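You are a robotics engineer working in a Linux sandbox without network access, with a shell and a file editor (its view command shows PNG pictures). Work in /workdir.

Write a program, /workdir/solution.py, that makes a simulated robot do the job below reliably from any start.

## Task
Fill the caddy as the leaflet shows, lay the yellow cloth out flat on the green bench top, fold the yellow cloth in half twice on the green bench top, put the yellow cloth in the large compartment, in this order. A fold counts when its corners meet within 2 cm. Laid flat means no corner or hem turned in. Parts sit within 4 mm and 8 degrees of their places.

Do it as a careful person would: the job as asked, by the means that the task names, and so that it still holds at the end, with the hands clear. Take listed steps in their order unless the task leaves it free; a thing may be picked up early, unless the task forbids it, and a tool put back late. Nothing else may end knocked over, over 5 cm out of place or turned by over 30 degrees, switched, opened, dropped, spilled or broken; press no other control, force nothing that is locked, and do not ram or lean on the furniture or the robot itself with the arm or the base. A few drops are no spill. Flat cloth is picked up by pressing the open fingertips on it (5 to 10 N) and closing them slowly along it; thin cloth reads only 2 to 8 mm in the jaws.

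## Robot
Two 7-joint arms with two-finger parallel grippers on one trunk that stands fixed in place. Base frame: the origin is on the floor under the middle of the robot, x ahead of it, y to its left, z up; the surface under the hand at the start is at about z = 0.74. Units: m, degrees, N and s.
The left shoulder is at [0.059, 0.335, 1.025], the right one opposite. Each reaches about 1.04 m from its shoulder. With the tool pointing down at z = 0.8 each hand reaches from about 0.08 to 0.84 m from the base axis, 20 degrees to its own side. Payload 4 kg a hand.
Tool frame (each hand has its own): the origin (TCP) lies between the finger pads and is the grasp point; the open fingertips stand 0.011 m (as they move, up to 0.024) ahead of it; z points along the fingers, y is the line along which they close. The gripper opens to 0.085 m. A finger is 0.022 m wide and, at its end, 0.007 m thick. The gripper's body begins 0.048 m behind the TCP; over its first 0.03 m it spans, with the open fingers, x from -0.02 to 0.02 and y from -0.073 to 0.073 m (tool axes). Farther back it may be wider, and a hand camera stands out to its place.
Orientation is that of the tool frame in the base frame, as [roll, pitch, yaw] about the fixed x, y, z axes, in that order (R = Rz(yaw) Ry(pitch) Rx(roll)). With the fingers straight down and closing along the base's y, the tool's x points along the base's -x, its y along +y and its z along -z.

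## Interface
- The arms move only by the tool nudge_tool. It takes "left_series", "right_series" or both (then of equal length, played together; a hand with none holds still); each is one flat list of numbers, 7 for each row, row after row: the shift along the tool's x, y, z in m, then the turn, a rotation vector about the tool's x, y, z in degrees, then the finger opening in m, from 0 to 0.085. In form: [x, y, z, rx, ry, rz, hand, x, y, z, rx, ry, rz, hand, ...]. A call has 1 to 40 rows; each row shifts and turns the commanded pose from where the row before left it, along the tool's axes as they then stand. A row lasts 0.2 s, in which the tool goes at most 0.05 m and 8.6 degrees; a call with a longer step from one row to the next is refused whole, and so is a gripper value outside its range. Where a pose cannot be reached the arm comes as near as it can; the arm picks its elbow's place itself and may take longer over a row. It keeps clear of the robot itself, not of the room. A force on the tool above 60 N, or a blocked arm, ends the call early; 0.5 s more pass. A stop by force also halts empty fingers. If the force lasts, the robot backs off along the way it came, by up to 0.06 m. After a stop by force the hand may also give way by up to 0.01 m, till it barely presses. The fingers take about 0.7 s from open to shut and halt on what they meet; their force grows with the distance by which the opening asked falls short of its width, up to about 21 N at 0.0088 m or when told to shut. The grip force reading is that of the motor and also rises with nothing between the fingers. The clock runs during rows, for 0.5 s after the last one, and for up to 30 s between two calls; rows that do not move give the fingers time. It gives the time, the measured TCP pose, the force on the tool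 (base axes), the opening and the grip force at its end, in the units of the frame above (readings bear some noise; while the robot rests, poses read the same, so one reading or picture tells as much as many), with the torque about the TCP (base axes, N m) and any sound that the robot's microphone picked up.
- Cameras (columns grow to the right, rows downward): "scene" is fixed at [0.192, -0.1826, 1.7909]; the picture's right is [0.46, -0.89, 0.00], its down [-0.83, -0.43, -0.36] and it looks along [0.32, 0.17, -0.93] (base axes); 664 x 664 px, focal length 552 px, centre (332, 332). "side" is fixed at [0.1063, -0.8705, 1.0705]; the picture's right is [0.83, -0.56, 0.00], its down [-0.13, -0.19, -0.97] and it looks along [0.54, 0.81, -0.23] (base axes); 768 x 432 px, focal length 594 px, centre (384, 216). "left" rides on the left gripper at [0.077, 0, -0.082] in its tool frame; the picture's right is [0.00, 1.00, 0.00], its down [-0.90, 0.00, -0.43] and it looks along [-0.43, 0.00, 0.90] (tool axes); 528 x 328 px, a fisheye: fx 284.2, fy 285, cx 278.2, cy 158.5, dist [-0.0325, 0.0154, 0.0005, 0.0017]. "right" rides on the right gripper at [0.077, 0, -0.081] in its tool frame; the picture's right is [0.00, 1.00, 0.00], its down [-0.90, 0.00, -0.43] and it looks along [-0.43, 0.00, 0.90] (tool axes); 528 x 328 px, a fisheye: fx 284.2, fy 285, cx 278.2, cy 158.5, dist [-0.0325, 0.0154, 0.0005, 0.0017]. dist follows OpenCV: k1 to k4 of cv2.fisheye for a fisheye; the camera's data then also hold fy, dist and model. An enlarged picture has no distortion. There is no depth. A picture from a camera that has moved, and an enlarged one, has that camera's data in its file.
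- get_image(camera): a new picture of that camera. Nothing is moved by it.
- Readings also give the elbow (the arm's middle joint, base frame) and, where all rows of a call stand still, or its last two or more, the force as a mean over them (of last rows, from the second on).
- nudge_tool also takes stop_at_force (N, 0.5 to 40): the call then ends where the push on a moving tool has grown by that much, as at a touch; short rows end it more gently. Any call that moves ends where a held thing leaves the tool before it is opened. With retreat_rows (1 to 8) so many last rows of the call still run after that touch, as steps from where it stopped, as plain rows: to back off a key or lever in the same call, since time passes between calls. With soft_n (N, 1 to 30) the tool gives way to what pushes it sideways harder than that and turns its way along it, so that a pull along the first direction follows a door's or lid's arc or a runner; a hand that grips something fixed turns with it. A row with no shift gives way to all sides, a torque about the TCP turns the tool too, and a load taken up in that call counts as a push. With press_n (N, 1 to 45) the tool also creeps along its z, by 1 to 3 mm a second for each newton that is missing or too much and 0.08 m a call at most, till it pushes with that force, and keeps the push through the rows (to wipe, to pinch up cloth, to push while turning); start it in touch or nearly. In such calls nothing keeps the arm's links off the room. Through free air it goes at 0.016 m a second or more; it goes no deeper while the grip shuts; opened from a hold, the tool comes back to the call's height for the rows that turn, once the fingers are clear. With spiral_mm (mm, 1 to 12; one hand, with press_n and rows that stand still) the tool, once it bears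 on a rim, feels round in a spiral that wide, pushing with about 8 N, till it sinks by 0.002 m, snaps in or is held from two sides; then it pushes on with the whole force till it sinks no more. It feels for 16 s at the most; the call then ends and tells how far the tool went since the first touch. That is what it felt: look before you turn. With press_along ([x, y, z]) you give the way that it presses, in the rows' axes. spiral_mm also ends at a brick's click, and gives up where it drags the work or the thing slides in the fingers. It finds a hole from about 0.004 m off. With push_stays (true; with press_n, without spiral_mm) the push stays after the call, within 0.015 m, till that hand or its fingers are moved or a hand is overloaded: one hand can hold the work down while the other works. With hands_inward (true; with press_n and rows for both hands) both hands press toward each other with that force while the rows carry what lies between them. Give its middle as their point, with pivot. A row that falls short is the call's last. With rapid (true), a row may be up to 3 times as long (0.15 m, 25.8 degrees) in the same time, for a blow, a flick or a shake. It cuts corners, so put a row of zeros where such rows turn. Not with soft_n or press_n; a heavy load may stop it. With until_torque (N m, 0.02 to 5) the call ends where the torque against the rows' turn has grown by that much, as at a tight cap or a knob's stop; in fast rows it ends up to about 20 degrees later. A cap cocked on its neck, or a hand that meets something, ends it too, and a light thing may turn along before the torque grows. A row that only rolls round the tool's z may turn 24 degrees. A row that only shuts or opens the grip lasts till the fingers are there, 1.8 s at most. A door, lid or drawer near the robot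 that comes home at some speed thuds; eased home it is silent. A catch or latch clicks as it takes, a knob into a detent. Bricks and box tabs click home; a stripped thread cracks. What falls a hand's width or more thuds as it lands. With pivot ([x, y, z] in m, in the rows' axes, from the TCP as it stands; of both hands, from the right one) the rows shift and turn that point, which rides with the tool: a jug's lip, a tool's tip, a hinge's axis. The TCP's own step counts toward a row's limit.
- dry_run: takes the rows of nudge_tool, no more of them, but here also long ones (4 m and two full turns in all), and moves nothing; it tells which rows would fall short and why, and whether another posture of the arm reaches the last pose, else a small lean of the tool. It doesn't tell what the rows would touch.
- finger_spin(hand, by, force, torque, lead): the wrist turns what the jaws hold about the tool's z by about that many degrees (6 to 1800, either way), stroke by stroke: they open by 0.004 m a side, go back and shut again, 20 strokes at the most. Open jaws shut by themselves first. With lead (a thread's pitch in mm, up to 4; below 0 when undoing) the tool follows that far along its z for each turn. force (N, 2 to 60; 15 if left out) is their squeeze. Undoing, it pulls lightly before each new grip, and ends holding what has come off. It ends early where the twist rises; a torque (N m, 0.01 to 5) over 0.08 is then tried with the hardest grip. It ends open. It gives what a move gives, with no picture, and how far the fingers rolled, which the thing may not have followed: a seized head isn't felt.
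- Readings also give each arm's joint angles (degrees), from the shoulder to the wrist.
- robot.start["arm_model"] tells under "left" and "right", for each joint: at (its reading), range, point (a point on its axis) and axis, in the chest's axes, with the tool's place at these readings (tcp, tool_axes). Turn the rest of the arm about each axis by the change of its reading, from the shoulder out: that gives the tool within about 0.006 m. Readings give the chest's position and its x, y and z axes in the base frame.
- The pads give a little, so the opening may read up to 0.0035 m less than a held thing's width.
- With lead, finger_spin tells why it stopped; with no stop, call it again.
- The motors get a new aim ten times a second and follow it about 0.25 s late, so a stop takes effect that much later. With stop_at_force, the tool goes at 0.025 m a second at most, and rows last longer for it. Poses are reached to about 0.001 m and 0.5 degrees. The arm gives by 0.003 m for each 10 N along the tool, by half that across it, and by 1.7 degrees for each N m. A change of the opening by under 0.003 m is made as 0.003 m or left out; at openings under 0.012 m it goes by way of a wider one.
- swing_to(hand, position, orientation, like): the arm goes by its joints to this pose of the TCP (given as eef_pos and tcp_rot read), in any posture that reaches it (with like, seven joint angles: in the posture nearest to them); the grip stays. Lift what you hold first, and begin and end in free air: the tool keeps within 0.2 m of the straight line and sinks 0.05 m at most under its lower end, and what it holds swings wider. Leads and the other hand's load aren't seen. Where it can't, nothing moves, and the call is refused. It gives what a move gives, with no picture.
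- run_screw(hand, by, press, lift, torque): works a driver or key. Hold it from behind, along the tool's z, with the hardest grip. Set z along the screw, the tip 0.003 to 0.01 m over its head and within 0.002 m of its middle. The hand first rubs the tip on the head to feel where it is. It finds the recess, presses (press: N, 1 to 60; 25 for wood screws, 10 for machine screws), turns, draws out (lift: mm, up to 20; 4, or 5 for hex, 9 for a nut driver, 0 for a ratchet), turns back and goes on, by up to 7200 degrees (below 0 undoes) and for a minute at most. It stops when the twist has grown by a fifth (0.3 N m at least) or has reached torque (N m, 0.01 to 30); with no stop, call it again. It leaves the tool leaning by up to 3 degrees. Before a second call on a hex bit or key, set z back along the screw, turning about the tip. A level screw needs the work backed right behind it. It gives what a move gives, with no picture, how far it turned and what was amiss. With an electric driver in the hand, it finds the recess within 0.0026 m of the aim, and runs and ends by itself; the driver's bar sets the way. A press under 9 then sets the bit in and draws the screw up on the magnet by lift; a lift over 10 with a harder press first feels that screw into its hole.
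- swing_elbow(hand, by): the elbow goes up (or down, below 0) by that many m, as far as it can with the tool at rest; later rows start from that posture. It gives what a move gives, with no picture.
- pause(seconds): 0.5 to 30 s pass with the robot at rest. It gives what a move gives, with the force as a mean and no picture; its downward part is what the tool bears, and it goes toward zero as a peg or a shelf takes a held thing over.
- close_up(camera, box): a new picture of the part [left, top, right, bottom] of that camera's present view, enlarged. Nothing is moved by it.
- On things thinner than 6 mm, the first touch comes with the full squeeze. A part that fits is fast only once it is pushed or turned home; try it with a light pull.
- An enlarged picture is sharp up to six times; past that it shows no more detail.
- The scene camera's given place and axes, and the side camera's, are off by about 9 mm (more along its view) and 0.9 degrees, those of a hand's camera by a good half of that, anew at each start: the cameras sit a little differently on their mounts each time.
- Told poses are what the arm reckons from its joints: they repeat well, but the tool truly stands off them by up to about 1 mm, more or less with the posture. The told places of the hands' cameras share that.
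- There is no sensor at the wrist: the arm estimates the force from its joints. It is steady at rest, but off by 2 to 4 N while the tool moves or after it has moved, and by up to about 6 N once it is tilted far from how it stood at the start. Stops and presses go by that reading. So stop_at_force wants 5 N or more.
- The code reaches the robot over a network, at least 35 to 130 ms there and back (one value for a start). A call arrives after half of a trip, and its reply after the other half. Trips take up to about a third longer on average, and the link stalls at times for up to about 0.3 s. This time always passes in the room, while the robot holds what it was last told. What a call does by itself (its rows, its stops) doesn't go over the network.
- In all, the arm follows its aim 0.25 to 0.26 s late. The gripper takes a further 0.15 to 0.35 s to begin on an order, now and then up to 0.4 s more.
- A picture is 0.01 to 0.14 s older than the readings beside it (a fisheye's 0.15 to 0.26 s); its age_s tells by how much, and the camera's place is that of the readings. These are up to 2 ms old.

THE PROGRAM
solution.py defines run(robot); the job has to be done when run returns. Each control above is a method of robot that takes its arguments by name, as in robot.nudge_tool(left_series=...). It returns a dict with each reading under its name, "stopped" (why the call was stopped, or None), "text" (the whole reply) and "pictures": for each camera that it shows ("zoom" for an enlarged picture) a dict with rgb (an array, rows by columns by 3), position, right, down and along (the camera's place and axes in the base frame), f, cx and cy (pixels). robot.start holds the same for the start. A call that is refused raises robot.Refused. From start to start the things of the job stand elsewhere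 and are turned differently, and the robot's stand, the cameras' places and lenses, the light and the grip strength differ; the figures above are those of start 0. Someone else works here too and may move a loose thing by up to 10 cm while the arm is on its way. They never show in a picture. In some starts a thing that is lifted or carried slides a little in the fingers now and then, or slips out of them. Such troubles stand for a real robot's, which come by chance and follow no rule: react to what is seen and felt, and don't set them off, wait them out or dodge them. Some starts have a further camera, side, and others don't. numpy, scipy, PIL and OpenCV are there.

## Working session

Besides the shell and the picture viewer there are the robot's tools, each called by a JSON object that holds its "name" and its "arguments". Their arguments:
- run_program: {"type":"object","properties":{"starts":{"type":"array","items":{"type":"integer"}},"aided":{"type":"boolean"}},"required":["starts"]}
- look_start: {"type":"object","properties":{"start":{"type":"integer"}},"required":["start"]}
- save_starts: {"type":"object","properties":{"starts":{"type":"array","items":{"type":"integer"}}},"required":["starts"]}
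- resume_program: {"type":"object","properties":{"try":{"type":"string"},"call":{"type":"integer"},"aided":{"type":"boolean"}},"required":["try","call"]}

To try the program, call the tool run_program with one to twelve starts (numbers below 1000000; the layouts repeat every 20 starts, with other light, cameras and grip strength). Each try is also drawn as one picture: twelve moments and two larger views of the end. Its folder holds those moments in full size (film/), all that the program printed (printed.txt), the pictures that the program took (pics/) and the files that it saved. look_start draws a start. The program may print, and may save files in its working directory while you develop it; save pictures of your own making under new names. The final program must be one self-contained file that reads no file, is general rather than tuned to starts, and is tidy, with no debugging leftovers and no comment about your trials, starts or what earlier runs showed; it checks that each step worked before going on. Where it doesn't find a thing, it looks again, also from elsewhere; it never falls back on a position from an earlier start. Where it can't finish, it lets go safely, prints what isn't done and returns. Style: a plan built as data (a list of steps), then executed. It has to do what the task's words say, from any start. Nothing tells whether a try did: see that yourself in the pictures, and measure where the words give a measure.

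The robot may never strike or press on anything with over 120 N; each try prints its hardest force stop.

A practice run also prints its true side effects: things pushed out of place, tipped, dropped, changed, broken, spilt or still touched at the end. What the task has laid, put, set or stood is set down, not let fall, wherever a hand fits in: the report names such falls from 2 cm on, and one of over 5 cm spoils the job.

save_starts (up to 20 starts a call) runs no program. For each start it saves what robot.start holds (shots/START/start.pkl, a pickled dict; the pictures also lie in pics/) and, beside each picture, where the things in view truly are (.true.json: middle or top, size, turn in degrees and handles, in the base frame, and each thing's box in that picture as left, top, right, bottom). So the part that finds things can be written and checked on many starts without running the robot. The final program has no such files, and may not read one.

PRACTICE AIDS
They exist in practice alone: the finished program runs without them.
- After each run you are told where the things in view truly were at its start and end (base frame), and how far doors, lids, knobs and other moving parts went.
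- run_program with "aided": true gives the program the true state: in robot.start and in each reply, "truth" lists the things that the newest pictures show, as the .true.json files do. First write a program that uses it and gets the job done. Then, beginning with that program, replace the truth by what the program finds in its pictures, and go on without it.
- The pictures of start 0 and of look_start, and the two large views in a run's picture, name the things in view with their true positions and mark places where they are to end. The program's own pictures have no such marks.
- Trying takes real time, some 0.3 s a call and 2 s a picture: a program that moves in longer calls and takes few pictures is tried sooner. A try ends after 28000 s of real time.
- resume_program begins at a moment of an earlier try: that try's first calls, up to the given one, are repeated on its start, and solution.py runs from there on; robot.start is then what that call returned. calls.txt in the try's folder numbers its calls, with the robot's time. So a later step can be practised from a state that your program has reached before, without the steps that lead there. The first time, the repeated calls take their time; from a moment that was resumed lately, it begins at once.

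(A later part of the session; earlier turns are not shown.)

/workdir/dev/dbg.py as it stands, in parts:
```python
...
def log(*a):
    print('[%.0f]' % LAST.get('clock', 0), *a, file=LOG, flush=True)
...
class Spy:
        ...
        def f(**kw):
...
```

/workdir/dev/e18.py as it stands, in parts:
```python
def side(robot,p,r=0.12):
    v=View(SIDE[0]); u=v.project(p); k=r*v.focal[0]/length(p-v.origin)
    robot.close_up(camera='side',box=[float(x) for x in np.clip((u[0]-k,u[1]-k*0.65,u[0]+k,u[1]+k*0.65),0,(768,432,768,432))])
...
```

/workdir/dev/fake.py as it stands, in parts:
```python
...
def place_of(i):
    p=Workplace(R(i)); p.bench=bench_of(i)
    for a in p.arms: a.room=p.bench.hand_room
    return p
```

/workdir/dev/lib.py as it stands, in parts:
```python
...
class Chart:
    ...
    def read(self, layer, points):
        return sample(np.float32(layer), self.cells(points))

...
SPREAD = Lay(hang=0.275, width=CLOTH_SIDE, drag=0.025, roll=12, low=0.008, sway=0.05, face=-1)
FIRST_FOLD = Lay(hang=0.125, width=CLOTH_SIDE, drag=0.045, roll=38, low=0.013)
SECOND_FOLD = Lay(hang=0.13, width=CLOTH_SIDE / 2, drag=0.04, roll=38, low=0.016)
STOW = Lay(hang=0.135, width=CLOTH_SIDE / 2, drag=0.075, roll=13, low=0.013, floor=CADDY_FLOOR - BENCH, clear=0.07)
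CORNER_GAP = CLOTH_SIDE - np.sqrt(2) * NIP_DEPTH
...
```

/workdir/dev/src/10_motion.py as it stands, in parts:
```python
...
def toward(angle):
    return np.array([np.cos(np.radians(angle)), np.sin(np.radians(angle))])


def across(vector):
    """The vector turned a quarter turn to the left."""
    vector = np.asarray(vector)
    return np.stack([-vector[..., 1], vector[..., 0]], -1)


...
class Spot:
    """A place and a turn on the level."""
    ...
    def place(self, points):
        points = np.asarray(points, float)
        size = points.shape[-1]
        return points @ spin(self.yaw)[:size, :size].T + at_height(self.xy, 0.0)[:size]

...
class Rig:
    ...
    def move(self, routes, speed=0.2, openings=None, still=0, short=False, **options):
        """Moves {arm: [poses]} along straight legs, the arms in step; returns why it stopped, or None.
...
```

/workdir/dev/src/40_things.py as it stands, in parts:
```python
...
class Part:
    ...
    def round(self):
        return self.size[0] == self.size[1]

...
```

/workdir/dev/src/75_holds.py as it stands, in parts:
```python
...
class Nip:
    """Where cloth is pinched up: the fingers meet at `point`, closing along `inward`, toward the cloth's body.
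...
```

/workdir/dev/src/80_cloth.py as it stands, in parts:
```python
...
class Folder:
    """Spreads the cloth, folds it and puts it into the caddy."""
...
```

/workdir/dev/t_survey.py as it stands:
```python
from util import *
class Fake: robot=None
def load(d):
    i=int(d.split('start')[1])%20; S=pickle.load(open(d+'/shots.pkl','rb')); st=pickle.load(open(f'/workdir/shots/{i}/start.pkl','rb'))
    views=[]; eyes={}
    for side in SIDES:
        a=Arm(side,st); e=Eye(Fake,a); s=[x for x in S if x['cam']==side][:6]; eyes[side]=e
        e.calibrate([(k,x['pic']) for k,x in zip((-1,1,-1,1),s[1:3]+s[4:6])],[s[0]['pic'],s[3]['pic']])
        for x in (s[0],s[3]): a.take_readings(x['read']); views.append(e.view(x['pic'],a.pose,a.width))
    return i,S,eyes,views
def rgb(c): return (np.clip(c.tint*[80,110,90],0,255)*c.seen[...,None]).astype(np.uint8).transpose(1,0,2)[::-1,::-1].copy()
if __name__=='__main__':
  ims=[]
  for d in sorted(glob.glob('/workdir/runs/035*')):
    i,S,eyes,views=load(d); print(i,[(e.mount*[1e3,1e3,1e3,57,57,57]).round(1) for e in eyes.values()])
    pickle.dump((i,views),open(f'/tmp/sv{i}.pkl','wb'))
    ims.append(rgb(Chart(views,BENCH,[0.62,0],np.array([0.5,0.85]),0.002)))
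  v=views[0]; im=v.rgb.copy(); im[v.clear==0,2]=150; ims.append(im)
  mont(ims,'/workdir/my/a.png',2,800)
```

```bash
cd /workdir/dev; cat src/80_cloth.py dbg.py empty.py build.sh
```

```text
# ---------------------------------------------------------------- spreading, folding and stowing the cloth

TRAIL = Lay(hang=0.36, width=0.2, run=0.4, roll=20, low=0.01, sway=0.03, face=-1)
SPREAD = Lay(hang=0.275, width=CLOTH_SIDE, run=0.245, roll=12, low=0.008, skim=0.08, sway=0.05, face=-1)
FIRST_FOLD = Lay(hang=0.125, width=CLOTH_SIDE, run=0.125, roll=38, low=0.013, skim=0.1)
SECOND_FOLD = Lay(hang=0.128, width=CLOTH_SIDE / 2, run=0.125, roll=38, low=0.016, skim=0.1, brush=0.09)
STOW = Lay(hang=0.135, width=CLOTH_SIDE / 2, run=0.21, roll=13, low=0.013, floor=CADDY_FLOOR - BENCH, clear=0.07)
CORNER_GAP = CLOTH_SIDE - np.sqrt(2) * NIP_DEPTH


class Spoilt(Exception):
    """The cloth has to be laid out anew."""


class Folder:
    """Spreads the cloth, folds it and puts it into the caddy."""

    GOES = 30

    def __init__(self, place):
        self.place, self.rig, self.bench = place, place.rig, place.bench
        self.planner = Planner(place)
        self.dice = np.random.default_rng(0)
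        self.home = self.find_home()
        chart = self.bench.cloth.chart
        self.where = Spot(np.median(chart.points[self.bench.cloth.gap(chart.points) < 0], axis=0), 90.0)
        self.sheet, self.trail, self.layers = None, toward(0), 0

    def find_home(self):
        """The middle of the roomiest place on the bench that is handy for both arms."""
        grid = block(np.arange(0.35, 0.7, 0.01), np.arange(-0.2, 0.4, 0.01), [0.0])[:, :2]
        room = np.minimum(self.planner.room(grid), self.bench.inset(grid))
        return grid[np.argmin(length(grid - (0.5, 0.05)) + 3 * np.maximum(0.22 - room, 0))]

    # ---- looking

    def see(self):
        """The cloth as it lies now."""
        arm = self.rig.left if self.where.xy[1] > -0.05 else self.rig.right
        heading = min((self.where.yaw + 90, self.where.yaw - 90), key=lambda h: abs(wrap(h - arm.aim.heading)))
        views, target = [], self.where.xy
        for _ in range(4):
            views.append(self.place.look_at(arm, at_height(target, BENCH), 0.46, heading, None))
            sheet = self.outline(views, 0.45, 0.002)
            if sheet is None:
                raise Mishap("it is not where it was")
            pixels = views[-1].project(at_height(sheet.line, BENCH))
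            box = np.clip([pixels.min(0) - 16, pixels.max(0) + 16], 0, views[-1].rgb.shape[1::-1])
            views[-1:] = [self.place.eyes[arm].look(box.ravel()), views[-1]]
            self.where = sheet.spot
            if not len(sheet.unseen):
                break
            target = (sheet.spot.xy + sheet.unseen.mean(0)) / 2
        self.sheet = self.outline(views, 0.26, 0.001)
        note(self,self.sheet)
        return self.sheet

    def outline(self, views, reach, cell):
        chart = Chart(views, BENCH + 0.003, self.where.xy, reach, cell)
        lines = chart.outlines(is_yellow(chart))
        return Sheet(chart, lines[0]) if lines and area(lines[0]) > 0.004 else None

    def has_moved(self, sheet, arms):
        """Whether the hands' cameras show the cloth anywhere else than where it was seen."""
        chart = Chart([self.place.eyes[arm].look(None) for arm in arms], BENCH + 0.003, self.where.xy, 0.3, 0.002)
        gaps = sheet.patch.gap(chart.points)
        astray = (is_green(chart) & (gaps < -0.007)) | (is_yellow(chart) & (gaps > 0.03))
        log('  astray',int(astray.sum()*4))
        return astray.sum() * chart.cell ** 2 > 0.0006

    # ---- handling

    def come_over(self, holds, opening):
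        """Brings the hands over their Nips."""
        for arm in set(self.place.arms) - {hold.arm for hold in holds}:
            self.place.park(arm)
        sheet, self.sheet = self.sheet, None
        for hold in sorted(holds, key=lambda hold: length(hold.arm.aim.pos[:2] - self.where.xy)):
            pose = hold.on_bench(0.06, opening)
            self.place.reach(hold.arm, pose, opening=opening, speed=0.24, still=2)
            if length(hold.arm.pose.pos - pose.pos) > 0.01:
                raise Mishap(f"the {hold.arm.side} hand did not get there")
        if self.layers and self.has_moved(sheet, [hold.arm for hold in holds]):
            raise Mishap("it is not where it was")

    def stroke(self, holds, openings, newtons, roll=0.0):
        """Presses the fingertips on the cloth and runs them through these openings."""
        self.rig.move({hold.arm: [hold.on_bench(0.006, openings[0], roll)] for hold in holds}, speed=0.15)
        asked = [openings[0]] * 3 + list(openings) + [openings[-1]] * 2
        reached = [openings[0]] * 5 + list(openings)
        self.rig.play({hold.arm: [(hold.on_bench(0.006, now, roll), next_) for now, next_ in zip(reached, asked)]
                       for hold in holds}, press_n=newtons)

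    @staticmethod
    def holding(move):
        return all(hold.nip.wad[0] < hold.arm.width < hold.nip.wad[1] for hold in move.holds)

    def run(self, *keys, **options):
        """Runs the hands through key poses; cloth that leaves the fingers does not keep them from the last one."""
        stopped = self.rig.move({arm: [poses[arm] for poses in keys] for arm in keys[0]}, short=True, **options)
        if stopped and "left the tool" in stopped:
            stopped = self.rig.move({arm: [pose] for arm, pose in keys[-1].items()}, short=True, **options)
        miss=max(length(arm.pose.pos-pose.pos) for arm,pose in keys[-1].items())
        if (stopped or miss>0.01) and "stop_at_force" not in options: log('STOPPED',stopped,round(miss,3))
        return stopped

    def take(self, move):
        """Pinches the cloth up and lifts it a little."""
        span = move.holds[0].nip.span
        self.come_over(move.holds, span)
        self.stroke(move.holds, np.linspace(span, 0.0, int(span / 0.0065) + 2), 8)
        w=[h.arm.width for h in move.holds]
        self.rig.play({hold.arm: [(hold.arm.aim.shifted(0.001 * min(row, 6) * UP), 0.0) for row in range(1, 9)]
                       for hold in move.holds})
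        v=[h.arm.width for h in move.holds]
        if self.holding(move):
            self.run(move.rising()[0], speed=0.1)
        log('  lifted',w,v,[h.arm.width for h in move.holds])
        if not self.holding(move):
            self.run({hold.arm: hold.on_bench(0.012) for hold in move.holds}, speed=0.1)
            self.rig.grip({hold.arm: 0.03 for hold in move.holds}, 3)
            self.run({hold.arm: hold.on_bench(0.08) for hold in move.holds})
            raise Mishap("the fingers did not get hold of it")

    def tauten(self, move, gap):
        """Draws the hands apart till the cloth is taut, to this gap at most; returns the Move with the gap reached."""
        stopped = self.run(replace(move, gap=gap).poses(move.lay.head), speed=0.03, stop_at_force=6)
        tips = [hold.arm.pose.pos + fingertip(0.0) * hold.arm.pose.axes[:, 2] for hold in move.holds]
        log('  taut',bool(stopped),round(move.gap,3),round(length(tips[0]-tips[1]),3))
        return replace(move, gap=min(length(tips[0] - tips[1]) - 0.004 * bool(stopped), gap))

    def lay(self, move):
        """Lays the hanging cloth along its lane and lets go of it."""
        lay = move.lay
        self.run(*map(move.poses, lay.course), speed=0.1, still=1)
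        log('  laid',[h.arm.width for h in move.holds],*[h.arm.force.round() for h in move.holds])
        held, (back, aside, low, sag, roll) = self.holding(move), lay.course[-1]
        rise = abs(toward(roll)[1]) * 0.55
        keys = [move.poses((back, aside, low + rise * now, sag, roll), now) for now in (0, 0, 0.008, 0.016, 0.024)]
        self.rig.play({arm: [(poses[arm], opening) for poses, opening in zip(keys, (0.008, 0.016, 0.024, 0.024, 0.024))]
                       for arm in keys[0]})
        self.run(*(move.poses(stage, 0.024) for stage in lay.parting), speed=0.1)
        self.where = Spot(move.lane.place([lay.hang / 2 - 0.01, 0.0]), move.lane.yaw + 90 * (lay.width > lay.hang))
        self.trail = toward(move.lane.yaw)
        if not held:
            raise Mishap("it slipped out of the fingers")

    def perform(self, move, gap=0.0):
        log('move',[(h.arm.side,h.facing,h.pitch,h.nip.point.round(3).tolist()) for h in move.holds],round(move.gap,3),move.lane.xy,round(move.lane.yaw),'face',move.lay.face)
        MOVES.append((len(SHOTS),[(h.nip.point,h.nip.inward) for h in move.holds],move.lane.xy,move.lane.yaw))
        self.take(move)
        self.run(*move.rising()[1:], speed=0.15, still=2)
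        if gap > move.gap + 0.002:
            move = self.tauten(move, gap)
        self.lay(move)

    # ---- spreading

    def pairs(self, sheet):
        """Pairs of Nips worth lifting the cloth by: (worth, left Nip, right Nip, gap to draw them out to)."""
        corners = [corner for corner in sheet.corners if corner.trust > 0.15]
        for one, other in itertools.permutations(corners, 2):
            chord = one.tip - other.tip
            body = unit(-across(chord))
            if (sheet.line.mean(0) - one.tip) @ body > 0 and 0.19 < length(chord) < CLOTH_SIDE + 0.012:
                square = min(one.inward @ unit(body - unit(chord)), other.inward @ unit(body + unit(chord)))
                joined = square > 0.94 and length(chord) > 0.255
                worth = np.sqrt(one.trust * other.trust) * (1.0 + length(chord) if joined else 0.6)
                yield worth, Nip.at_corner(one, -45), Nip.at_corner(other, 45), CORNER_GAP + 0.003
        for corner, way in itertools.product(corners, (1, -1)):
            run = min(sheet.straight(corner, way) - 0.02, 0.25)
            if run > 0.16:
                nips = (Nip.at_corner(corner, -45 * way), Nip.at_hem(*sheet.hem_point(corner, way, run)))
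                yield (0.8 * corner.trust * run / CLOTH_SIDE, *nips[::way], 0.0)

    def hang_out(self, sheet):
        """Lifts the cloth by two promising places and lays it out again; tells whether there are any."""
        options = [(worth * weight * self.dice.uniform(0.85, 1.0), face, *rest) for worth, *rest in self.pairs(sheet)
                   for face, weight in ((-1, 1.0), (1, 0.5 if sheet.cover > 0.8 else 0.8)) if worth > 0.2]
        for worth, face, left, right, gap in sorted(options, key=lambda option: -option[0])[:10]:
            span = min(length(left.point - right.point), CORNER_GAP)
            move = self.planner.move((left, right), span, replace(SPREAD, face=face), self.home)
            if move is not None:
                log('pair',round(worth,2),'hem' if gap==0 else '')
                self.perform(move, gap)
                return True
            log('  no move for',round(worth,2),face)
        return False

    def toss(self, sheet):
        """Lifts the cloth by one of its sharpest corners and trails it over the bench."""
        corners = sorted(sheet.corners, key=lambda corner: corner.angle - 20 * corner.trust + self.dice.uniform(0, 25))
        for corner, face in itertools.product(corners, (-1, 1)):
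            move = self.planner.move((Nip.at_corner(corner),), 0.0, replace(TRAIL, face=face), self.home)
            if move is not None:
                log('toss',round(corner.angle),round(corner.trust,2))
                return self.perform(move)
        self.fetch(sheet)

    def fetch(self, sheet):
        """Lifts the cloth wherever a hand can, on the bench or in the large compartment, and trails it over the bench."""
        points = sheet.chart.points[::10, ::10].reshape(-1, 2)
        inside = self.bench.compartment_room(points)
        ease = np.minimum(np.maximum(inside, self.planner.room(points)) - 0.04, -sheet.patch.gap(points))
        for k in np.argsort(-ease * self.dice.uniform(0.5, 1.0, len(ease)))[:min(12, np.sum(ease > 0.005))]:
            nip = Nip(points[k], toward(self.dice.uniform(0, 360)), span=0.06, still=0.0, floor=STOW.floor * (inside[k] > 0))
            move = self.planner.move((nip,), 0.0, replace(TRAIL, hang=0.26, run=0.3, clear=0.07), self.home)
            if move is not None:
                log('fetch')
                return self.perform(move)
        raise Trouble("no hand can take the cloth up")

    def wipe(self, lacks):
        """Strokes the cloth out toward one or two Lacks, which flattens ridges and what is turned up there."""
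        nips = [Nip(lack.point + min(0.058 + lack.depth, 0.082) * lack.inward, lack.inward, span=0.084) for lack in lacks]
        for choice in [nips] + [[nip] for nip in nips]:
            for crew in self.planner.crews(choice)[:1]:
                holds = [hold for hold, _ in crew]
                log('wipe',[(h.arm.side,h.pitch,h.nip.point.round(3).tolist()) for h in holds])
                MOVES.append((len(SHOTS),[(h.nip.point,h.nip.inward) for h in holds],holds[0].nip.point,0))
                self.come_over(holds, 0.0)
                self.stroke(holds, np.linspace(0.0, 0.084, 11), 7, roll=-2.0)
                self.run({hold.arm: hold.on_bench(0.06, 0.084) for hold in holds})
                return True
        return False

    def spread(self):
        covers, shortfall, self.layers = [], np.inf, 0
        for go in range(self.GOES):
            try:
                sheet = self.see()
                lacks = [lack for lack in sheet.lacks((CLOTH_SIDE, CLOTH_SIDE)) if lack.depth > 0.007 + 0.0001 * go]
                if not lacks:
                    return
                before, shortfall = shortfall, sum(lack.depth - 0.004 for lack in lacks)
                if sheet.cover > 0.86 and lacks[0].depth < 0.04 and shortfall < 0.8 * before and self.wipe(lacks[:2]):
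                    continue
                covers, shortfall = covers + [sheet.cover], np.inf
                stuck = len(covers) > 2 and max(covers[-2:]) < min(covers[-3] + 0.05, 0.75)
                if stuck or sheet.cover < 0.33 or not self.hang_out(sheet):
                    covers = []
                    self.toss(sheet)
            except Mishap as mishap:
                print(f"cloth: {mishap}")
                log('MISHAP',mishap)
        raise Trouble("the cloth does not come to lie flat")

    # ---- folding

    def expect(self, layers):
        """Looks at the cloth, which should lie neatly in so many layers."""
        sheet = self.sheet if self.sheet is not None else self.see()
        size = CLOTH_SIDE * np.array({1: (1, 1), 2: (1, 0.5), 4: (0.5, 0.5)}[layers])
        lack = sheet.lacks(size)[0].depth
        log('expect',layers,((sheet.size-size)*1000).round(),round(lack*1000))
        if np.max(np.abs(sheet.size - size)) > 0.02 or lack > 0.016:
            raise Spoilt("it does not lie as it should")
        self.layers = layers
        return sheet

    def fold(self, layers):
        """Pinches the cloth of so many layers up along its middle and lays it down doubled."""
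        spot, options = self.expect(layers).spot, []
        lay, hands, turns = (FIRST_FOLD, 2, (0, 90, 180, 270)) if layers == 1 else (SECOND_FOLD, 1, (0, 180))
        for trail in (toward(spot.yaw + turn) for turn in turns):
            gap, middle = (hands - 1) * (CLOTH_SIDE - 0.037), spot.xy + 0.002 * trail
            nips = [Nip(middle + side * gap / 2 * across(trail), trail, span=0.07, still=0.0) for side in (1, -1)]
            brushed = replace(lay, brush=np.copysign(lay.brush, cross2(trail, self.trail)))
            options += filter(None, [self.planner.move(nips[:hands], gap * 1.023, brushed, self.home)])
        if not options:
            raise Trouble("the hands cannot reach the cloth's middle")
        move = min(options, key=lambda move: sum(abs(hold.pitch) for hold in move.holds)
                   + abs(wrap(move.lane.yaw - bearing(move.holds[0].nip.inward))) / 10)
        log('fold',layers,'along last trail',round(move.holds[0].nip.inward@self.trail,1))
        self.perform(move)
        self.expect(2 * layers)

    # ---- stowing

    def stow(self):
        """Pinches the folded cloth up by its spine and draws it over a wall into the large compartment."""
        sheet, caddy = self.expect(4), self.bench.caddy
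        inward = max((toward(sheet.spot.yaw + turn) for turn in (0, 90, 180, 270)), key=lambda way: way @ self.trail)
        spine = sheet.spot.xy + inward * np.quantile((sheet.line - sheet.spot.xy) @ inward, 0.08)
        nip = Nip(spine + self.dice.uniform(0.026, 0.034) * inward, inward, span=0.046, wad=(0.0026, 0.008))
        middle = caddy.place(COMPARTMENT[0])
        lanes = [Spot(middle - 0.068 * toward(caddy.yaw + turn), caddy.yaw + turn) for turn in (0, 180, 90)]
        lanes = [(cost, lane) for cost, lane in zip((0, 0, 0.5), lanes) if self.bench.leaflet.gap(lane.place(STOW.head[:2])) > 0.035]
        move = self.planner.move((nip,), 0.0, STOW, lanes=lanes)
        if move is None:
            raise Trouble("no hand can bring the cloth to the caddy")
        self.perform(move)
        self.expect(4)


# ---- development helpers
import pickle, time
np.set_printoptions(precision=4, suppress=True, linewidth=220)
SHOTS = []
LOG = open('log.txt', 'w')
def log(*a):
    print('[%.0f]' % LAST.get('clock', 0), *a, file=LOG, flush=True)
LAST = {}
class Spy:
    def __init__(s, robot):
        s.robot = robot; s.start = robot.start; s.Refused = robot.Refused; s.n = 0; s.verbose = False
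        LAST.update(robot.start)
    def __getattr__(s, name):
        def f(**kw):
            r = getattr(s.robot, name)(**kw); s.n += 1
            LAST.update(r)
            if name in ('get_image', 'close_up'):
                SHOTS.append(dict(n=s.n, cam=kw['camera'], pic=list(r['pictures'].values())[0], truth=r.get('truth'),
                                  read={k: v for k, v in LAST.items() if k not in ('pictures', 'text', 'truth', 'arm_model')}))
            if r.get('stopped') or any('sound' in k or 'heard' in k for k in r):
                if s.verbose or 'changed by as much' not in str(r.get('stopped')):
                    log('  !', s.n, name, str(r.get('stopped'))[:150], {k: v for k, v in r.items() if 'sound' in k or 'heard' in k})
            return r
        return f
def truth(name):
    for t in LAST.get('truth') or []:
        if name in t['name']: return t
def show(arm, tag=''):
    log(tag, arm.side, 'pos', arm.pose.pos, 'h %.1f' % arm.pose.heading, 'err', ((arm.pose.pos - arm.aim.pos) * 1000).round(1), 'F', arm.force, 'w', arm.width, 'q', np.degrees(arm.joints).round())
def save_shots():
    pickle.dump(SHOTS, open('shots.pkl', 'wb'))
NAMES={'divider':'divider','cream brush':'cream shoe brush','black brush':'black shoe brush','dauber':'round dauber','red tin':'red wax tin'}
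def tr(p): return truth(NAMES[p.name])
def off(p,s):
    t=tr(p)
    return t and ((s.local(t['centre'])*1000).round(1).tolist(),0 if p.round else round(float(wrap(s.yaw-t['yaw'],180)),1))
def offc(s):
    t=truth('wooden caddy')
    return t and ((s.local(t['centre'])*1000).round(1).tolist(),round(float(wrap(s.yaw-t['yaw'])),2))
def inhand(g):
    t=tr(g.part)
    return t and (((np.array(t['centre'])-g.arm.pose.pos)@g.arm.pose.axes-g.solid(np.array([0,0,g.part.size[2]/2])))*1000).round(1).tolist()+[t.get('tilt')]
def cloth(robot,tag,cam='scene'):
    if cam: robot.get_image(camera=cam)
    t=truth('cloth')
    if t is None: log(tag,'not seen'); return None
    c=np.array(t['own_corners']); d=[int(round(1000*length(c[i]-c[j]))) for i,j in ((0,1),(1,2),(2,3),(3,0),(0,2),(1,3))]
    log(tag,t['own_corners'],'open',t['lies_open'],'top',t['top_z'],'d',d)
    return c
def overhead(rig,arm,c,d=0.36,box=MIDDLE_BOX):
    for h in (20,60,100,0,140):
      for pitch in (0,10,20):
        p=viewing_pose(at_height(c,0.74),d,arm.sign*h,pitch)
        if arm.posture(p) is not None:
            rig.travel(arm,p,0.86,still=3,opening=0.085); rig.robot.close_up(camera=arm.side,box=list(box)); return
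def variant():
    try:
        n=int(open('/workdir/dev/counter').read())
        try: open('/workdir/dev/counter','w').write(str(n+1))
        except Exception as e: log('no write',e)
        return n
    except Exception as e: log('no read',e); return 0
MOVES=[]; SHEETS=[]
def note(f,s):
    t=truth('cloth'); c=np.array(t['own_corners']) if t else np.zeros((4,3))
    log('SEE',len(SHEETS),'cover %.2f size %s lacks %s'%(s.cover,(s.size*1000).round(),[int(1000*l.depth) for l in s.lacks((CLOTH_SIDE,CLOTH_SIDE))[:4]]),'UNSEEN'*(len(s.unseen)>0),'| open',t and t['lies_open'],'top',t and t['top_z'],'d',*[int(round(1000*length(c[i]-c[j]))) for i,j in ((0,1),(1,2),(2,3),(3,0),(0,2),(1,3))])
    SHEETS.append(dict(n=len(SHOTS),call=f.rig.robot.n,line=s.line,corner=s.chart.corner,cell=s.chart.cell,tint=np.float16(s.chart.tint),seen=s.chart.seen,truth=t,corners=[(k.tip,k.inward,k.trust) for k in s.corners]))
def save_shots():
    pickle.dump(SHOTS, open('shots.pkl', 'wb')); pickle.dump((SHEETS,MOVES),open('sheets.pkl','wb'))
def prep(robot,key):
    """Workplace for a resumed run, cached under key"""
    import os
    f='/workdir/dev/cache/place_%s.pkl'%key; place=Workplace(robot)
    if os.path.exists(f):
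        eyes,state=pickle.load(open(f,'rb'))
        for arm,eye in place.eyes.items(): eye.mount,eye.green=eyes[arm.side]
        def patch(d):
            p=Patch.__new__(Patch); p.chart=Chart.__new__(Chart); p.chart.__dict__.update(d[0]); p.gaps=d[1]; return p
        b=place.bench=Bench.__new__(Bench); b.size,b.reach=state['size'],state['reach']; b.top=Spot(*state['top']); b.caddy=Spot(*state['caddy'])
        b.leaflet,b.cloth=patch(state['leaflet']),patch(state['cloth']); b.spots={}
        for arm in place.arms: arm.room=b.hand_room
    else:
        place.get_ready(); b=place.bench; b.spots={}
        pickle.dump(({a.side:(e.mount,e.green) for a,e in place.eyes.items()},dict(size=b.size,reach=b.reach,top=(b.top.xy,b.top.yaw),caddy=(b.caddy.xy,b.caddy.yaw),leaflet=(b.leaflet.chart.__dict__,b.leaflet.gaps),cloth=(b.cloth.chart.__dict__,b.cloth.gaps))),open(f,'wb'))
    return place
def zs(robot,tag,cam='scene'):
    if cam: robot.get_image(camera=cam)
    t=truth('cloth'); c=np.array(t['own_corners'])
    log(tag,'z',[int(round((v[2]-BENCH)*1000)) for v in c],'d',*[int(round(1000*length(c[i]-c[j]))) for i,j in ((0,1),(1,2),(2,3),(3,0),(0,2),(1,3))],'open',t['lies_open'],'top',t['top_z'],'call',robot.n)
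    return c
def exp(f):
    def run(robot):
        robot=Spy(robot)
        try: f(robot)
        except Exception:
            import traceback; log(traceback.format_exc())
        finally: save_shots()
    return run
def watch(place,arm,target,heading,dist=0.3,pitches=(62,55,48,40)):
    for pitch in pitches:
        for turn in (0,10,-10,20,-20,35,-35,50,-50):
            p=viewing_pose(np.array(target),dist,heading+turn,pitch)
            if arm.posture(p) is not None and p.pos[2]>BENCH+0.04 and any(map(arm.can_run,arm.routes(p,CRUISE))):
                place.reach(arm,p,opening=0.085,still=2); log('watch',pitch,turn); return
    log('no watch')
def peek(place,arm,p,r=0.1):
    v=View({**CAMERA_AXES,'position':CAMERA_PLACE,'rgb':np.zeros((328,528,3)),'f':284,'cx':278,'cy':158,'model':'fisheye','dist':[-0.0325,0.0154,0.0005,0.0017]})
    q=(np.array(p)-arm.pose.pos)@arm.pose.axes; u=v.project(q); k=r*284/length(q-CAMERA_PLACE)
    place.rig.robot.close_up(camera=arm.side,box=[float(x) for x in np.clip((u[0]-k,u[1]-k*0.7,u[0]+k,u[1]+k*0.7),0,(528,328,528,328))])
#!/bin/bash
# usage: build.sh [experiment.py]  -> /workdir/solution.py
cd /workdir/dev
first=1; : > lib.py
for f in src/*.py; do [ $first = 1 ] || printf '\n\n' >> lib.py; first=0; cat $f >> lib.py; done
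if [ -n "$1" ]; then cat lib.py dbg.py $@ > ../solution.py; else cp lib.py ../solution.py; fi
python3 -c "import ast;ast.parse(open('/workdir/solution.py').read())"
```

```bash
cd /workdir/dev; ./build.sh empty.py; cat fake.py t10.py t11.py t12.py; cat folds.py pick.py lastn.sh; cat ../runs/066_start46/log.txt | cut -c1-220 | tail -60
```

```text
"""Offline: a Workplace with a kinematic fake robot, for the planner."""
from t_survey import *
import time,lib
def bench_of(i):
    f=f'/workdir/dev/cache/b{i}.pkl'
    if not os.path.exists(f):
        d=sorted(glob.glob(f'/workdir/runs/03[5678]_start{i}'))[-1]; _,S,eyes,views=load(d); b=Bench(views); b.spots={}
        os.makedirs('/workdir/dev/cache',exist_ok=True); pickle.dump(b,open(f,'wb'))
    return pickle.load(open(f,'rb'))
class R:
    def __init__(s,i): s.start=pickle.load(open(f'/workdir/shots/{i}/start.pkl','rb'))
def place_of(i):
    p=Workplace(R(i)); p.bench=bench_of(i)
    for a in p.arms: a.room=p.bench.hand_room
    return p
from fake import *
def sq(c,yaw):
    s=Spot(np.array(c),yaw); return s
for i in range(20):
    p=place_of(i); f=Folder(p); P=f.planner; out=[]
    def T(name,*a):
        t=time.time(); m=P.move(*a,f.home); out.append(f'{name}:'+('NONE' if m is None else '%.2f,%.2f,%d %s'%(*m.lane.xy,m.lane.yaw,''.join(h.arm.side[0]+str(h.pitch) for h in m.holds)))+' %.0fs'%(time.time()-t)); return m
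    T('trail',(Nip.at_edge(f.where.xy-[0,0.1],np.array([0,1.])),),0.0,TRAIL)
    for yaw in (0,180):
        s=sq(f.home,yaw); h=0.1465
        nips=[Nip.at_edge(s.place([-h,k*h]),toward(yaw-45*k),-45*k) for k in (1,-1)]
        T('open%d'%yaw,nips,CORNER_GAP,OPEN_OUT)
    nips=[Nip(f.home+[0,k*0.128],np.array([1.,0]),span=0.07,still=0) for k in (1,-1)]
    T('f1',nips,0.262,FIRST_FOLD)
    print(i,f.home.round(2),f.where.xy.round(2),' | '.join(out),flush=True)
from fake import *
import sys
class C:
    def __init__(s,d):
        s.corner,s.cell,s.seen=d['corner'],d['cell'],d['seen']; s.tint=np.float32(d['tint'])
    tones=Chart.tones; cells=Chart.cells; read=Chart.read; gaps=Chart.gaps; opened=Chart.opened; outlines=Chart.outlines; filled=Chart.filled
def sheet_of(d):
    c=C(d); c.red,c.blue,c.light=c.tones(0.7); return Sheet(c,c.outlines(is_yellow(c))[0])
lib.log=print
if __name__=='__main__':
  d=glob.glob('/workdir/runs/'+sys.argv[1])[0]; S,M=pickle.load(open(d+'/sheets.pkl','rb'))
  f=Folder(place_of(int(d.split('start')[1])%20))
  f.perform=lambda m,g=None: print('  ->',[(h.arm.side,h.facing,h.pitch,h.nip.point.round(3).tolist()) for h in m.holds],round(m.gap,3),m.lane)
  for k,d in enumerate(S):
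    s=sheet_of(d); print(k,round(s.cover,2),[(round(c.trust,2),round(s.straight(c,1),2),round(s.straight(c,-1),2)) for c in s.corners if c.trust>0.15]); f.open_out(s)
from fake import *
lib.log=lambda *a:None
for k in range(20):
    p=place_of(k); f=Folder(p); caddy=p.bench.caddy; middle=caddy.place(COMPARTMENT[0]); out=[]
    for turn in (0,180,90):
        lane=Spot(middle-0.068*toward(caddy.yaw+turn),caddy.yaw+turn); r=''
        for yaw in (0,90,180,270):
            m=f.planner.move((Nip(f.home-0.04*toward(yaw),toward(yaw)),),0.0,STOW,lanes=[(0,lane)])
            r+='-' if m is None else m.holds[0].arm.side[0]+str(abs(m.holds[0].pitch)//10)
        out.append('%s %.2f'%(r,p.bench.leaflet.gap(lane.place(STOW.head[:2]))))
    print(k,middle.round(2),round(caddy.yaw),f.home.round(2),out)
"""folds.py runs cols size : charts of the folded states"""
from sheets import *
ims=[]
for d in sorted(sum([glob.glob('/workdir/runs/'+a) for a in sys.argv[1].split(',')],[])):
    if not os.path.exists(d+'/sheets.pkl'): continue
    S,M=pickle.load(open(d+'/sheets.pkl','rb'))
    for k,s in enumerate(S):
        l=s['line']; a=cv2.contourArea(np.float32(l))/0.293**2; r=cv2.minAreaRect(np.float32(l)); fill=a*0.293**2/(r[1][0]*r[1][1])
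        lo,hi=map(float,os.environ.get('COV','0.2,0.6').split(','))
        if fill>float(os.environ.get('FILL',0.8)) and lo<a<hi:
            s=dict(s,corners=[]); im=draw(s); n=im.shape[0]; c=(n-1-(np.array(r[0])-s['corner'])[::-1]/s['cell']).astype(int); h=int(max(r[1])*720)
            im=np.pad(im,((h,h),(h,h),(0,0)))[c[1]:c[1]+2*h,c[0]:c[0]+2*h]; im=cv2.resize(im,(400,400))
            cv2.putText(im,f"s{d.split('start')[1]}.{k} c{s['call']}",(60,18),0,0.6,(255,255,255),2); ims.append(im)
mont(ims[int(os.environ.get('FIRST',0)):][:int(os.environ.get('NMAX',48))],'/workdir/my/a.png',int(sys.argv[2]),int(sys.argv[3]))
"""pick.py cols size run:k,k,k ... : chosen charts, cropped"""
from sheets import *
ims=[]
for a in sys.argv[3:]:
    r,ks=a.split(':'); d=glob.glob('/workdir/runs/'+r)[0]; S,M=pickle.load(open(d+'/sheets.pkl','rb'))
    ks=sum([list(range(int(k.split('-')[0]),int(k.split('-')[-1])+1)) for k in ks.split(',')],[])
    for k in ks:
        if k>=len(S): continue
        s=S[k]; im=draw(s,[m for m in M if m[0]==s['n']]); n=im.shape[0]; l=s['line']; lo,hi=l.min(0),l.max(0)
        c=(n-1-((lo+hi)/2-s['corner'])[::-1]/s['cell']).astype(int); h=int(max(hi-lo)*500)+25
        im=cv2.resize(np.pad(im,((h,h),(h,h),(0,0)))[c[1]:c[1]+2*h,c[0]:c[0]+2*h],(500,500),interpolation=cv2.INTER_CUBIC)
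        cv2.putText(im,f"s{d.split('start')[1]}.{k} c{s['call']}",(60,18),0,0.6,(255,255,255),2); ims.append(im)
mont(ims,'/workdir/my/a.png',int(sys.argv[1]),int(sys.argv[2]))
#!/bin/bash
# lastn.sh N pattern cols size: logs of the newest N runs and a montage of their own pictures matching pattern
cd /workdir/dev; python3 - "$@" <<'PY'
import sys,glob,pickle,os,re
from mont import mont
n=int(sys.argv[1]); pat=sys.argv[2] if len(sys.argv)>2 else ''; ims=[]
if os.path.exists('/workdir/my/a.png'): os.remove('/workdir/my/a.png')
for d in sorted(glob.glob('/workdir/runs/*'))[-n:]:
    print('==',d[14:]); print(''.join(l[:230].rstrip()+'\n' for l in open(d+'/log.txt') if not re.search(os.environ.get('SKIP','^$'),l)),end='')
    if pat and os.path.exists(d+'/shots.pkl'): ims+=[s['pic']['rgb'] for s in pickle.load(open(d+'/shots.pkl','rb')) if re.search(pat,s['cam'])]
if ims: mont(ims[-int(os.environ.get('NMAX',24)):],'/workdir/my/a.png',int(sys.argv[3]),int(sys.argv[4]))
PY
[197] examine dauber 0.81 ([0.1, -0.2], 0) ([2.5, -3.0], 0)
[199] pre dauber 0.98 [ 0.1 -0.3] ([0.3, 0.2], 0)
[207] picked dauber right 0 0.0316 0.85 [-0.2  0.1] ([0.2, -0.2], 0)
[214] hover ([1.6, -1.3], 0.04) in hand [0.5, 0.5, 0.3, 6] 6 0.0
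[224] foot 5.4 left 0.4 [-2.75 -0.41  6.4 ] [0.4, 0.7, 0.4, 0]
[232] SEATED dauber rise -0.1 [-0.7  1.5] 0 0 caddy ([1.6, -1.3], 0.04)
[232] STEP put the red tin in its place 129
[240] examine red tin 0.96 ([0.2, -0.3], 0) ([3.5, -2.0], 0)
[244] pre red tin 1.0 [ 0.6 -0.1] ([-0.9, 0.3], 0)
[252] picked red tin left 0 0.0359 1.0 [ 0.3 -0.3] ([-0.7, -0.6], 0)
[263] set red tin 0.3
[276] examine red tin 0.98 ([0.0, 0.7], 0) ([2.5, 0.5], 0)
[283] pre red tin 1.0 [ 0.9 -0.3] ([-0.5, -0.4], 0)
[291] picked red tin right 0 0.0359 1.0 [ 0.6 -0. ] ([-0.4, -0.6], 0)
[299] hover ([0.5, 0.2], -0.27) in hand [0.1, -0.8, -1.2, 6] 6 0.0
[309] foot 4.4 left -0.5 [0.11 1.62 5.44] [0.8, -0.0, -0.5, 1]
[316] SEATED red tin rise -0.2 [ 0.  -1.6] 0 0 caddy ([0.5, 0.2], -0.27)
[316] STEP lay the cloth out flat 171
[327] SEE 0 cover 0.18 size [201. 107.] lacks [250, 218, 207, 169]  | open 0.19 top 0.799 d 107 145 78 92 55 199
[327] toss 104 0.71
[327] move [('left', -1, 0, [0.66, 0.245])] 0.0 [ 0.52 -0.07] 80 face -1
[340]   lifted [0.0023] [0.0023] [0.0023]
[354]   laid [0.0023] [ 0. -0.  2.]
[363] SEE 1 cover 0.51 size [309. 186.] lacks [168, 145, 120, 66]  | open 0.51 top 0.768 d 85 275 105 249 197 310
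[363] pair 0.83 
[363] move [('left', -1, 0, [0.669, 0.166]), ('right', -1, 0, [0.463, 0.058])] 0.232 [0.66 0.05] 180 face -1
[381]   lifted [0.0031, 0.0016] [0.0031, 0.0016] [0.0023, 0.0016]
[388]   taut False 0.232 0.247
[396]   laid [0.002, 0.0016] [-1. -1.  3.] [0. 4. 2.]
[415] SEE 2 cover 1.00 size [300. 298.] lacks [22, 3, 2, 1]  | open 0.99 top 0.759 d 271 264 289 294 411 379
[415] wipe [('left', 0, [0.634, 0.139])]
[432] SEE 3 cover 1.01 size [297. 297.] lacks [3, 2, 2, 0]  | open 1.0 top 0.752 d 294 283 289 294 411 410
[432] STEP fold the cloth in half 211
[432] expect 1 [4. 4.] 4
[432] fold 1 along last trail 1.0
[432] move [('right', 1, 0, [0.531, -0.07]), ('left', 1, 0, [0.544, 0.186])] 0.262 [0.5  0.02] 180 face 1
[445]   astray 0
[460]   lifted [0.0047, 0.0023] [0.0023, 0.0023] [0.0023, 0.0023]
[468]   laid [0.0023, 0.0023] [-0.  5.  3.] [-2. -3.  1.]
[487] SEE 4 cover 0.52 size [301. 151.] lacks [145, 145, 143, 43]  | open 0.51 top 0.754 d 4 292 13 294 294 292
[487] expect 2 [8. 5.] 2
[487] STEP fold the cloth in half again 228
[487] expect 2 [8. 5.] 2
[487] fold 2 along last trail 0.0
[487] move [('left', 1, 0, [0.454, 0.018])] 0.0 [0.52 0.02] 45 face 1
[497]   astray 0
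[511]   lifted [0.0051] [0.0051] [0.0051]
[519]   laid [0.0047] [-1.  1.  1.]
[529] SEE 5 cover 0.26 size [156. 151.] lacks [203, 149, 146, 148]  | open 0.27 top 0.76 d 5 4 48 53 6 48
[529] expect 4 [9. 5.] 2
[529] STEP put the cloth in the large compartment 241
[529] expect 4 [9. 5.] 2
[529] move [('right', -1, 0, [0.521, 0.02])] 0.0 [ 0.6408 -0.4056] 446 face 1
[539]   astray 0
[548]   lifted [0.0055] [0.0051] [0.0051]
[557]   laid [0.0047] [1. 2. 1.]
[566] SEE 6 cover 0.28 size [162. 156.] lacks [199, 146, 144, 140]  | open 0.26 top 0.762 d 6 7 6 8 4 9
[566] expect 4 [15.  9.] 0
[566] STEP take the hands clear 255
[569] DONE
```

```bash
cd /workdir/dev; cat > t13.py <<'EOF'
from fake import *
import sys
lib.log=lambda *a:None
for i in range(int(sys.argv[1]),20,2):
    p=place_of(i); f=Folder(p); P=f.planner; out=[]
    def T(name,*a):
        t=time.time(); m=P.move(*a,f.home); out.append(f'{name}:'+('NONE' if m is None else '%.2f,%.2f,%d %s'%(*m.lane.xy,m.lane.yaw,''.join(h.arm.side[0]+str(h.pitch) for h in m.holds)))); return m
    for yaw in (0,180):
        s=Spot(f.home,yaw); h=0.1465-0.024
        nips=[Nip(s.place([-h,k*h]),toward(yaw-45*k),-45*k) for k in (1,-1)]
        T('open%d'%yaw,nips,CORNER_GAP,SPREAD)
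    for yaw in (0,180):
        tr=toward(yaw)
        nips=[Nip(f.home+k*0.128*across(tr),tr,span=0.07,still=0) for k in (1,-1)]
        T('f1_%d'%yaw,nips,0.262,FIRST_FOLD)
    for yaw in (90,270):
        T('f2_%d'%yaw,[Nip(f.home,toward(yaw),span=0.07,still=0)],0.0,SECOND_FOLD)
    print(i,f.home.round(2),' | '.join(out),flush=True)
EOF
(python3 t13.py 0 > /tmp/a0 2>&1 & python3 t13.py 1 > /tmp/a1 2>&1; wait); cat /tmp/a0 /tmp/a1
```

```text
Traceback (most recent call last):
  File "/workdir/dev/t13.py", line 1, in <module>
    from fake import *
  File "/workdir/dev/fake.py", line 2, in <module>
    from t_survey import *
  File "/workdir/dev/t_survey.py", line 1, in <module>
    from util import *
  File "/workdir/dev/util.py", line 17, in <module>
    if os.path.exists('/workdir/my/a.png'): os.remove('/workdir/my/a.png')
                                            ~~~~~~~~~^^^^^^^^^^^^^^^^^^^^^
FileNotFoundError: [Errno 2] No such file or directory: '/workdir/my/a.png'
1 [0.5  0.19] open0:0.62,0.17,168 l0r0 | open180:0.36,0.29,-12 r0l0 | f1_0:0.44,0.29,-36 l0r0 | f1_180:0.48,0.17,168 r0l0 | f2_90:0.50,0.14,90 l0 | f2_270:0.50,0.23,-90 l0
3 [0.5  0.12] open0:0.60,0.14,180 l0r0 | open180:0.38,0.23,-12 r0l0 | f1_0:0.48,0.23,-36 l0r0 | f1_180:0.48,0.11,168 r0l0 | f2_90:0.50,0.08,90 l0 | f2_270:0.50,0.17,-90 l0
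5 [0.47 0.07] open0:0.56,0.08,180 l0r0 | open180:0.42,0.23,0 r0l0 | f1_0:0.44,0.11,-48 l0r0 | f1_180:0.46,0.08,180 r0l0 | f2_90:0.48,0.02,90 l0 | f2_270:0.48,0.11,-105 l0
7 [0.55 0.23] open0:0.62,0.23,180 l0r10 | open180:0.40,0.23,0 r10l0 | f1_0:0.50,0.29,-24 l0r0 | f1_180:0.50,0.20,168 r10l0 | f2_90:0.52,0.20,45 l0 | f2_270:0.52,0.26,-60 l0
9 [0.5  0.19] open0:0.62,0.17,168 l0r0 | open180:0.38,0.23,-12 r0l0 | f1_0:0.46,0.26,-36 l0r0 | f1_180:0.48,0.17,168 r0l0 | f2_90:0.50,0.14,90 l0 | f2_270:0.48,0.23,-75 l0
11 [0.42 0.05] open0:0.52,0.17,180 l0r0 | open180:0.32,0.35,-24 r0l0 | f1_0:0.38,0.26,-48 l0r0 | f1_180:0.42,0.05,180 r0l0 | f2_90:0.42,0.02,90 l0 | f2_270:0.44,0.08,-120 l0
13 [0.52 0.14] open0:0.62,0.14,180 l0r0 | open180:0.38,0.23,-12 r0l0 | f1_0:0.48,0.26,-36 l0r0 | f1_180:0.48,0.14,168 r0l0 | f2_90:0.52,0.11,90 l0 | f2_270:0.52,0.20,-90 l0
15 [0.6  0.05] open0:0.68,0.02,180 l0r0 | open180:0.44,0.08,0 r0l0 | f1_0:0.58,0.08,-12 l0r0 | f1_180:0.52,0.05,180 r10l0 | f2_90:0.58,0.02,60 l0 | f2_270:0.56,0.05,-15 l0
17 [0.5  0.12] open0:0.62,0.11,180 l0r0 | open180:0.34,0.32,0 r0l10 | f1_0:0.44,0.20,-48 l0r0 | f1_180:0.48,0.11,168 r0l0 | f2_90:0.50,0.08,90 l0 | f2_270:0.50,0.17,-90 l0
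19 [0.5  0.05] open0:0.62,0.05,180 l0r0 | open180:0.38,0.02,0 r0l0 | f1_0:0.46,0.11,-48 l0r0 | f1_180:0.48,0.02,180 r0l0 | f2_90:0.48,0.02,60 l0 | f2_270:0.50,0.11,-90 l0
```

```bash
cd /workdir/dev; python3 t13.py 0 2>&1 | cut -c1-200
cat > summ.py <<'EOF'
"""summ.py pattern : one compact block per run"""
import sys,glob,re
for d in sorted(sum([glob.glob('/workdir/runs/'+a) for a in sys.argv[1].split(',')],[])):
    out=[]; t=0
    try: L=open(d+'/log.txt').read().splitlines()
    except Exception as e: print(d,e); continue
    for l in L:
        m=re.match(r'\[(\d+)\] +(.*)',l)
        if not m: out.append('\n   !'+l[-150:]) if 'Error' in l else None; continue
        t,x=int(m[1]),m[2]
        if x.startswith('STEP'):
            k={'lay the':'\n  LAY','fold the cloth in half again':'\n  F2','fold the':'\n  F1','put the cloth':'\n  STOW'}
            n=next((v for a,v in k.items() if x[5:].startswith(a)),None)
            if n: out.append(f'{n}@{x.split()[-1]}/{t}s')
        elif x.startswith('SEE '):
            m=re.match(r'SEE (\d+) cover (\S+) size \[ *(\d+)\. +(\d+)\. *\] lacks \[(\d+).*open (\S+) top (\S+) d (.*)',x)
            if not m: out.append(x[:60]); continue
            c=float(m[2]); D=list(map(int,m[8].split())); top=0 if m[7]=='None' else round((float(m[7])-.74)*1000)
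            cur=[o for o in out if o.startswith('\n  ')][-1][3:5]
            if cur=='LA': out.append(f'[{m[1]}: {c}'+(f' lack{m[5]} min{min(D[:4])}/{min(D[4:])} h{top}' if c>0.9 else '')+']')
            elif cur=='F1': out.append(f'[{m[1]}: {m[3]}x{m[4]} gaps{sorted(D)[:2]} h{top}]')
            else: out.append(f'[{m[1]}: {m[3]}x{m[4]} max{max(D)} {D} h{top}]')
        elif x.startswith('lifted'): out.append('w'+'/'.join(str(round(float(v)*1000,1)) for v in re.findall(r'[\d.e-]+',x.split('] [')[-1])))
        elif x.startswith('fold'): out.append('trail'+x.split()[-1])
        elif re.match('toss|pair|wipe|fetch',x): out.append(x.split()[0]+('-hem' if 'hem' in x else ''))
        elif x.startswith('move') and x.endswith('face 1') and [o for o in out if o.startswith('\n  ')][-1][3:5]=='LA': out.append('same')
        elif x.startswith('SEATED'): pass
        elif re.match('MISHAP|SPOILT|TROUBLE|STOPPED|LOST|DONE|unreach|!|REC|FINAL',x): out.append('<'+x[:int(sys.argv[2]) if len(sys.argv)>2 else 70]+'>')
    print('==',d.split('/')[-1],f'{t}s',' '.join(out))
EOF
python3 summ.py '066_start4[16]'
```

```text
0 [0.55 0.05] open0:0.66,0.05,180 l0r0 | open180:0.42,0.05,0 r0l0 | f1_0:0.50,0.08,-36 l0r0 | f1_180:0.50,0.02,180 r0l0 | f2_90:0.52,0.02,45 l0 | f2_270:0.54,0.08,-90 l0
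2 [0.44 0.12] open0:0.54,0.17,180 l-10r0 | open180:0.32,0.32,-24 r0l0 | f1_0:0.42,0.32,-36 l0r0 | f1_180:0.44,0.11,168 r0l0 | f2_90:0.44,0.08,90 l0 | f2_270:0.44,0.17,-90 l0
4 [0.51 0.08] open0:0.62,0.11,180 l0r0 | open180:0.38,0.11,-12 r0l0 | f1_0:0.46,0.17,-48 l0r0 | f1_180:0.46,0.08,180 r0l0 | f2_90:0.48,0.05,45 l0 | f2_270:0.52,0.11,-90 l0
6 [0.55 0.05] open0:0.66,0.05,180 l0r0 | open180:0.40,0.02,0 r0l0 | f1_0:0.50,0.11,-36 l0r0 | f1_180:0.48,0.02,180 r0l0 | f2_90:0.52,0.02,45 l0 | f2_270:0.54,0.08,-90 l0
8 [0.44 0.21] open0:0.56,0.20,180 l-10r0 | open180:0.30,0.41,-12 r0l0 | f1_0:0.42,0.32,-36 l0r0 | f1_180:0.46,0.20,168 r0l0 | f2_90:0.44,0.17,90 l0 | f2_270:0.44,0.26,-90 l0
10 [0.55 0.08] open0:0.64,0.08,180 l0r0 | open180:0.40,0.29,0 r0l0 | f1_0:0.48,0.20,-36 l0r0 | f1_180:0.50,0.02,180 r0l0 | f2_90:0.52,0.05,45 l0 | f2_270:0.58,0.11,-135 l0
12 [0.6  0.14] open0:0.70,0.14,180 l0r10 | open180:0.44,0.14,0 r10l10 | f1_0:0.56,0.17,-24 l0r0 | f1_180:NONE | f2_90:0.58,0.11,60 l0 | f2_270:0.60,0.20,-90 l0
14 [0.55 0.12] open0:0.66,0.11,168 l0r0 | open180:0.42,0.11,0 r0l0 | f1_0:0.50,0.14,-36 l0r0 | f1_180:0.48,0.08,180 r0l0 | f2_90:0.54,0.08,75 l0 | f2_270:0.56,0.17,-90 l0
16 [0.5  0.14] open0:0.60,0.17,180 l0r0 | open180:0.38,0.20,-12 r0l0 | f1_0:0.46,0.26,-36 l0r0 | f1_180:0.48,0.14,168 r0l0 | f2_90:0.50,0.11,90 l0 | f2_270:0.48,0.20,-75 l0
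18 [0.5  0.05] open0:0.60,0.05,180 l0r0 | open180:0.36,0.23,-24 r0l0 | f1_0:0.44,0.08,48 l0r0 | f1_180:0.48,0.02,180 r0l0 | f2_90:0.48,0.02,60 l0 | f2_270:0.50,0.08,-90 l0
== 066_start41 780s 
  LAY@151/280s [0: 0.17] toss w0.0 <MISHAP the fingers did not get hold of it> [1: 0.16] toss w1.7 <! 173 nudge_tool stopped in row 14 (left hand): the held thing left th> <MISHAP it slipped out of the fingers> [2: 0.33] toss w4.1 [3: 0.4] toss w1.7 [4: 0.36] pair-hem w0.0/1.9 <MISHAP the fingers did not get hold of it> [5: 0.35] pair w0.0/1.9 <MISHAP the fingers did not get hold of it> [6: 0.36] toss w2.9 [7: 0.59] pair w1.9/8.4 [8: 0.96 lack29 min213/351 h21] wipe <! 263 nudge_tool stopped in row 2 (right hand): the held thing left th> [9: 0.99 lack13 min277/389 h13] wipe [10: 1.0 lack7 min282/397 h13] 
  F1@275/641s trail1.0 w2.4/2.4 [11: 304x152 gaps[2, 18] h15] 
  F2@291/697s trail0.0 w4.1 [12: 159x152 max30 [10, 3, 27, 22, 8, 30] h24] 
  STOW@304/735s w6.0 <unreachable? right [ 0.4899 -0.1551  0.782 ] 73 [ -4. -12.]> [13: 160x155 max9 [8, 6, 6, 7, 9, 6] h27] <DONE>
== 066_start46 569s 
  LAY@171/316s [0: 0.18] toss w2.3 [1: 0.51] pair w2.3/1.6 [2: 1.0 lack22 min264/379 h19] wipe [3: 1.01 lack3 min283/410 h12] 
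  F1@211/432s trail1.0 w2.3/2.3 [4: 301x151 gaps[4, 13] h14] 
  F2@228/487s trail0.0 w5.1 [5: 156x151 max53 [5, 4, 48, 53, 6, 48] h20] 
  STOW@241/529s w5.1 [6: 162x156 max9 [6, 7, 6, 8, 4, 9] h22] <DONE>
```

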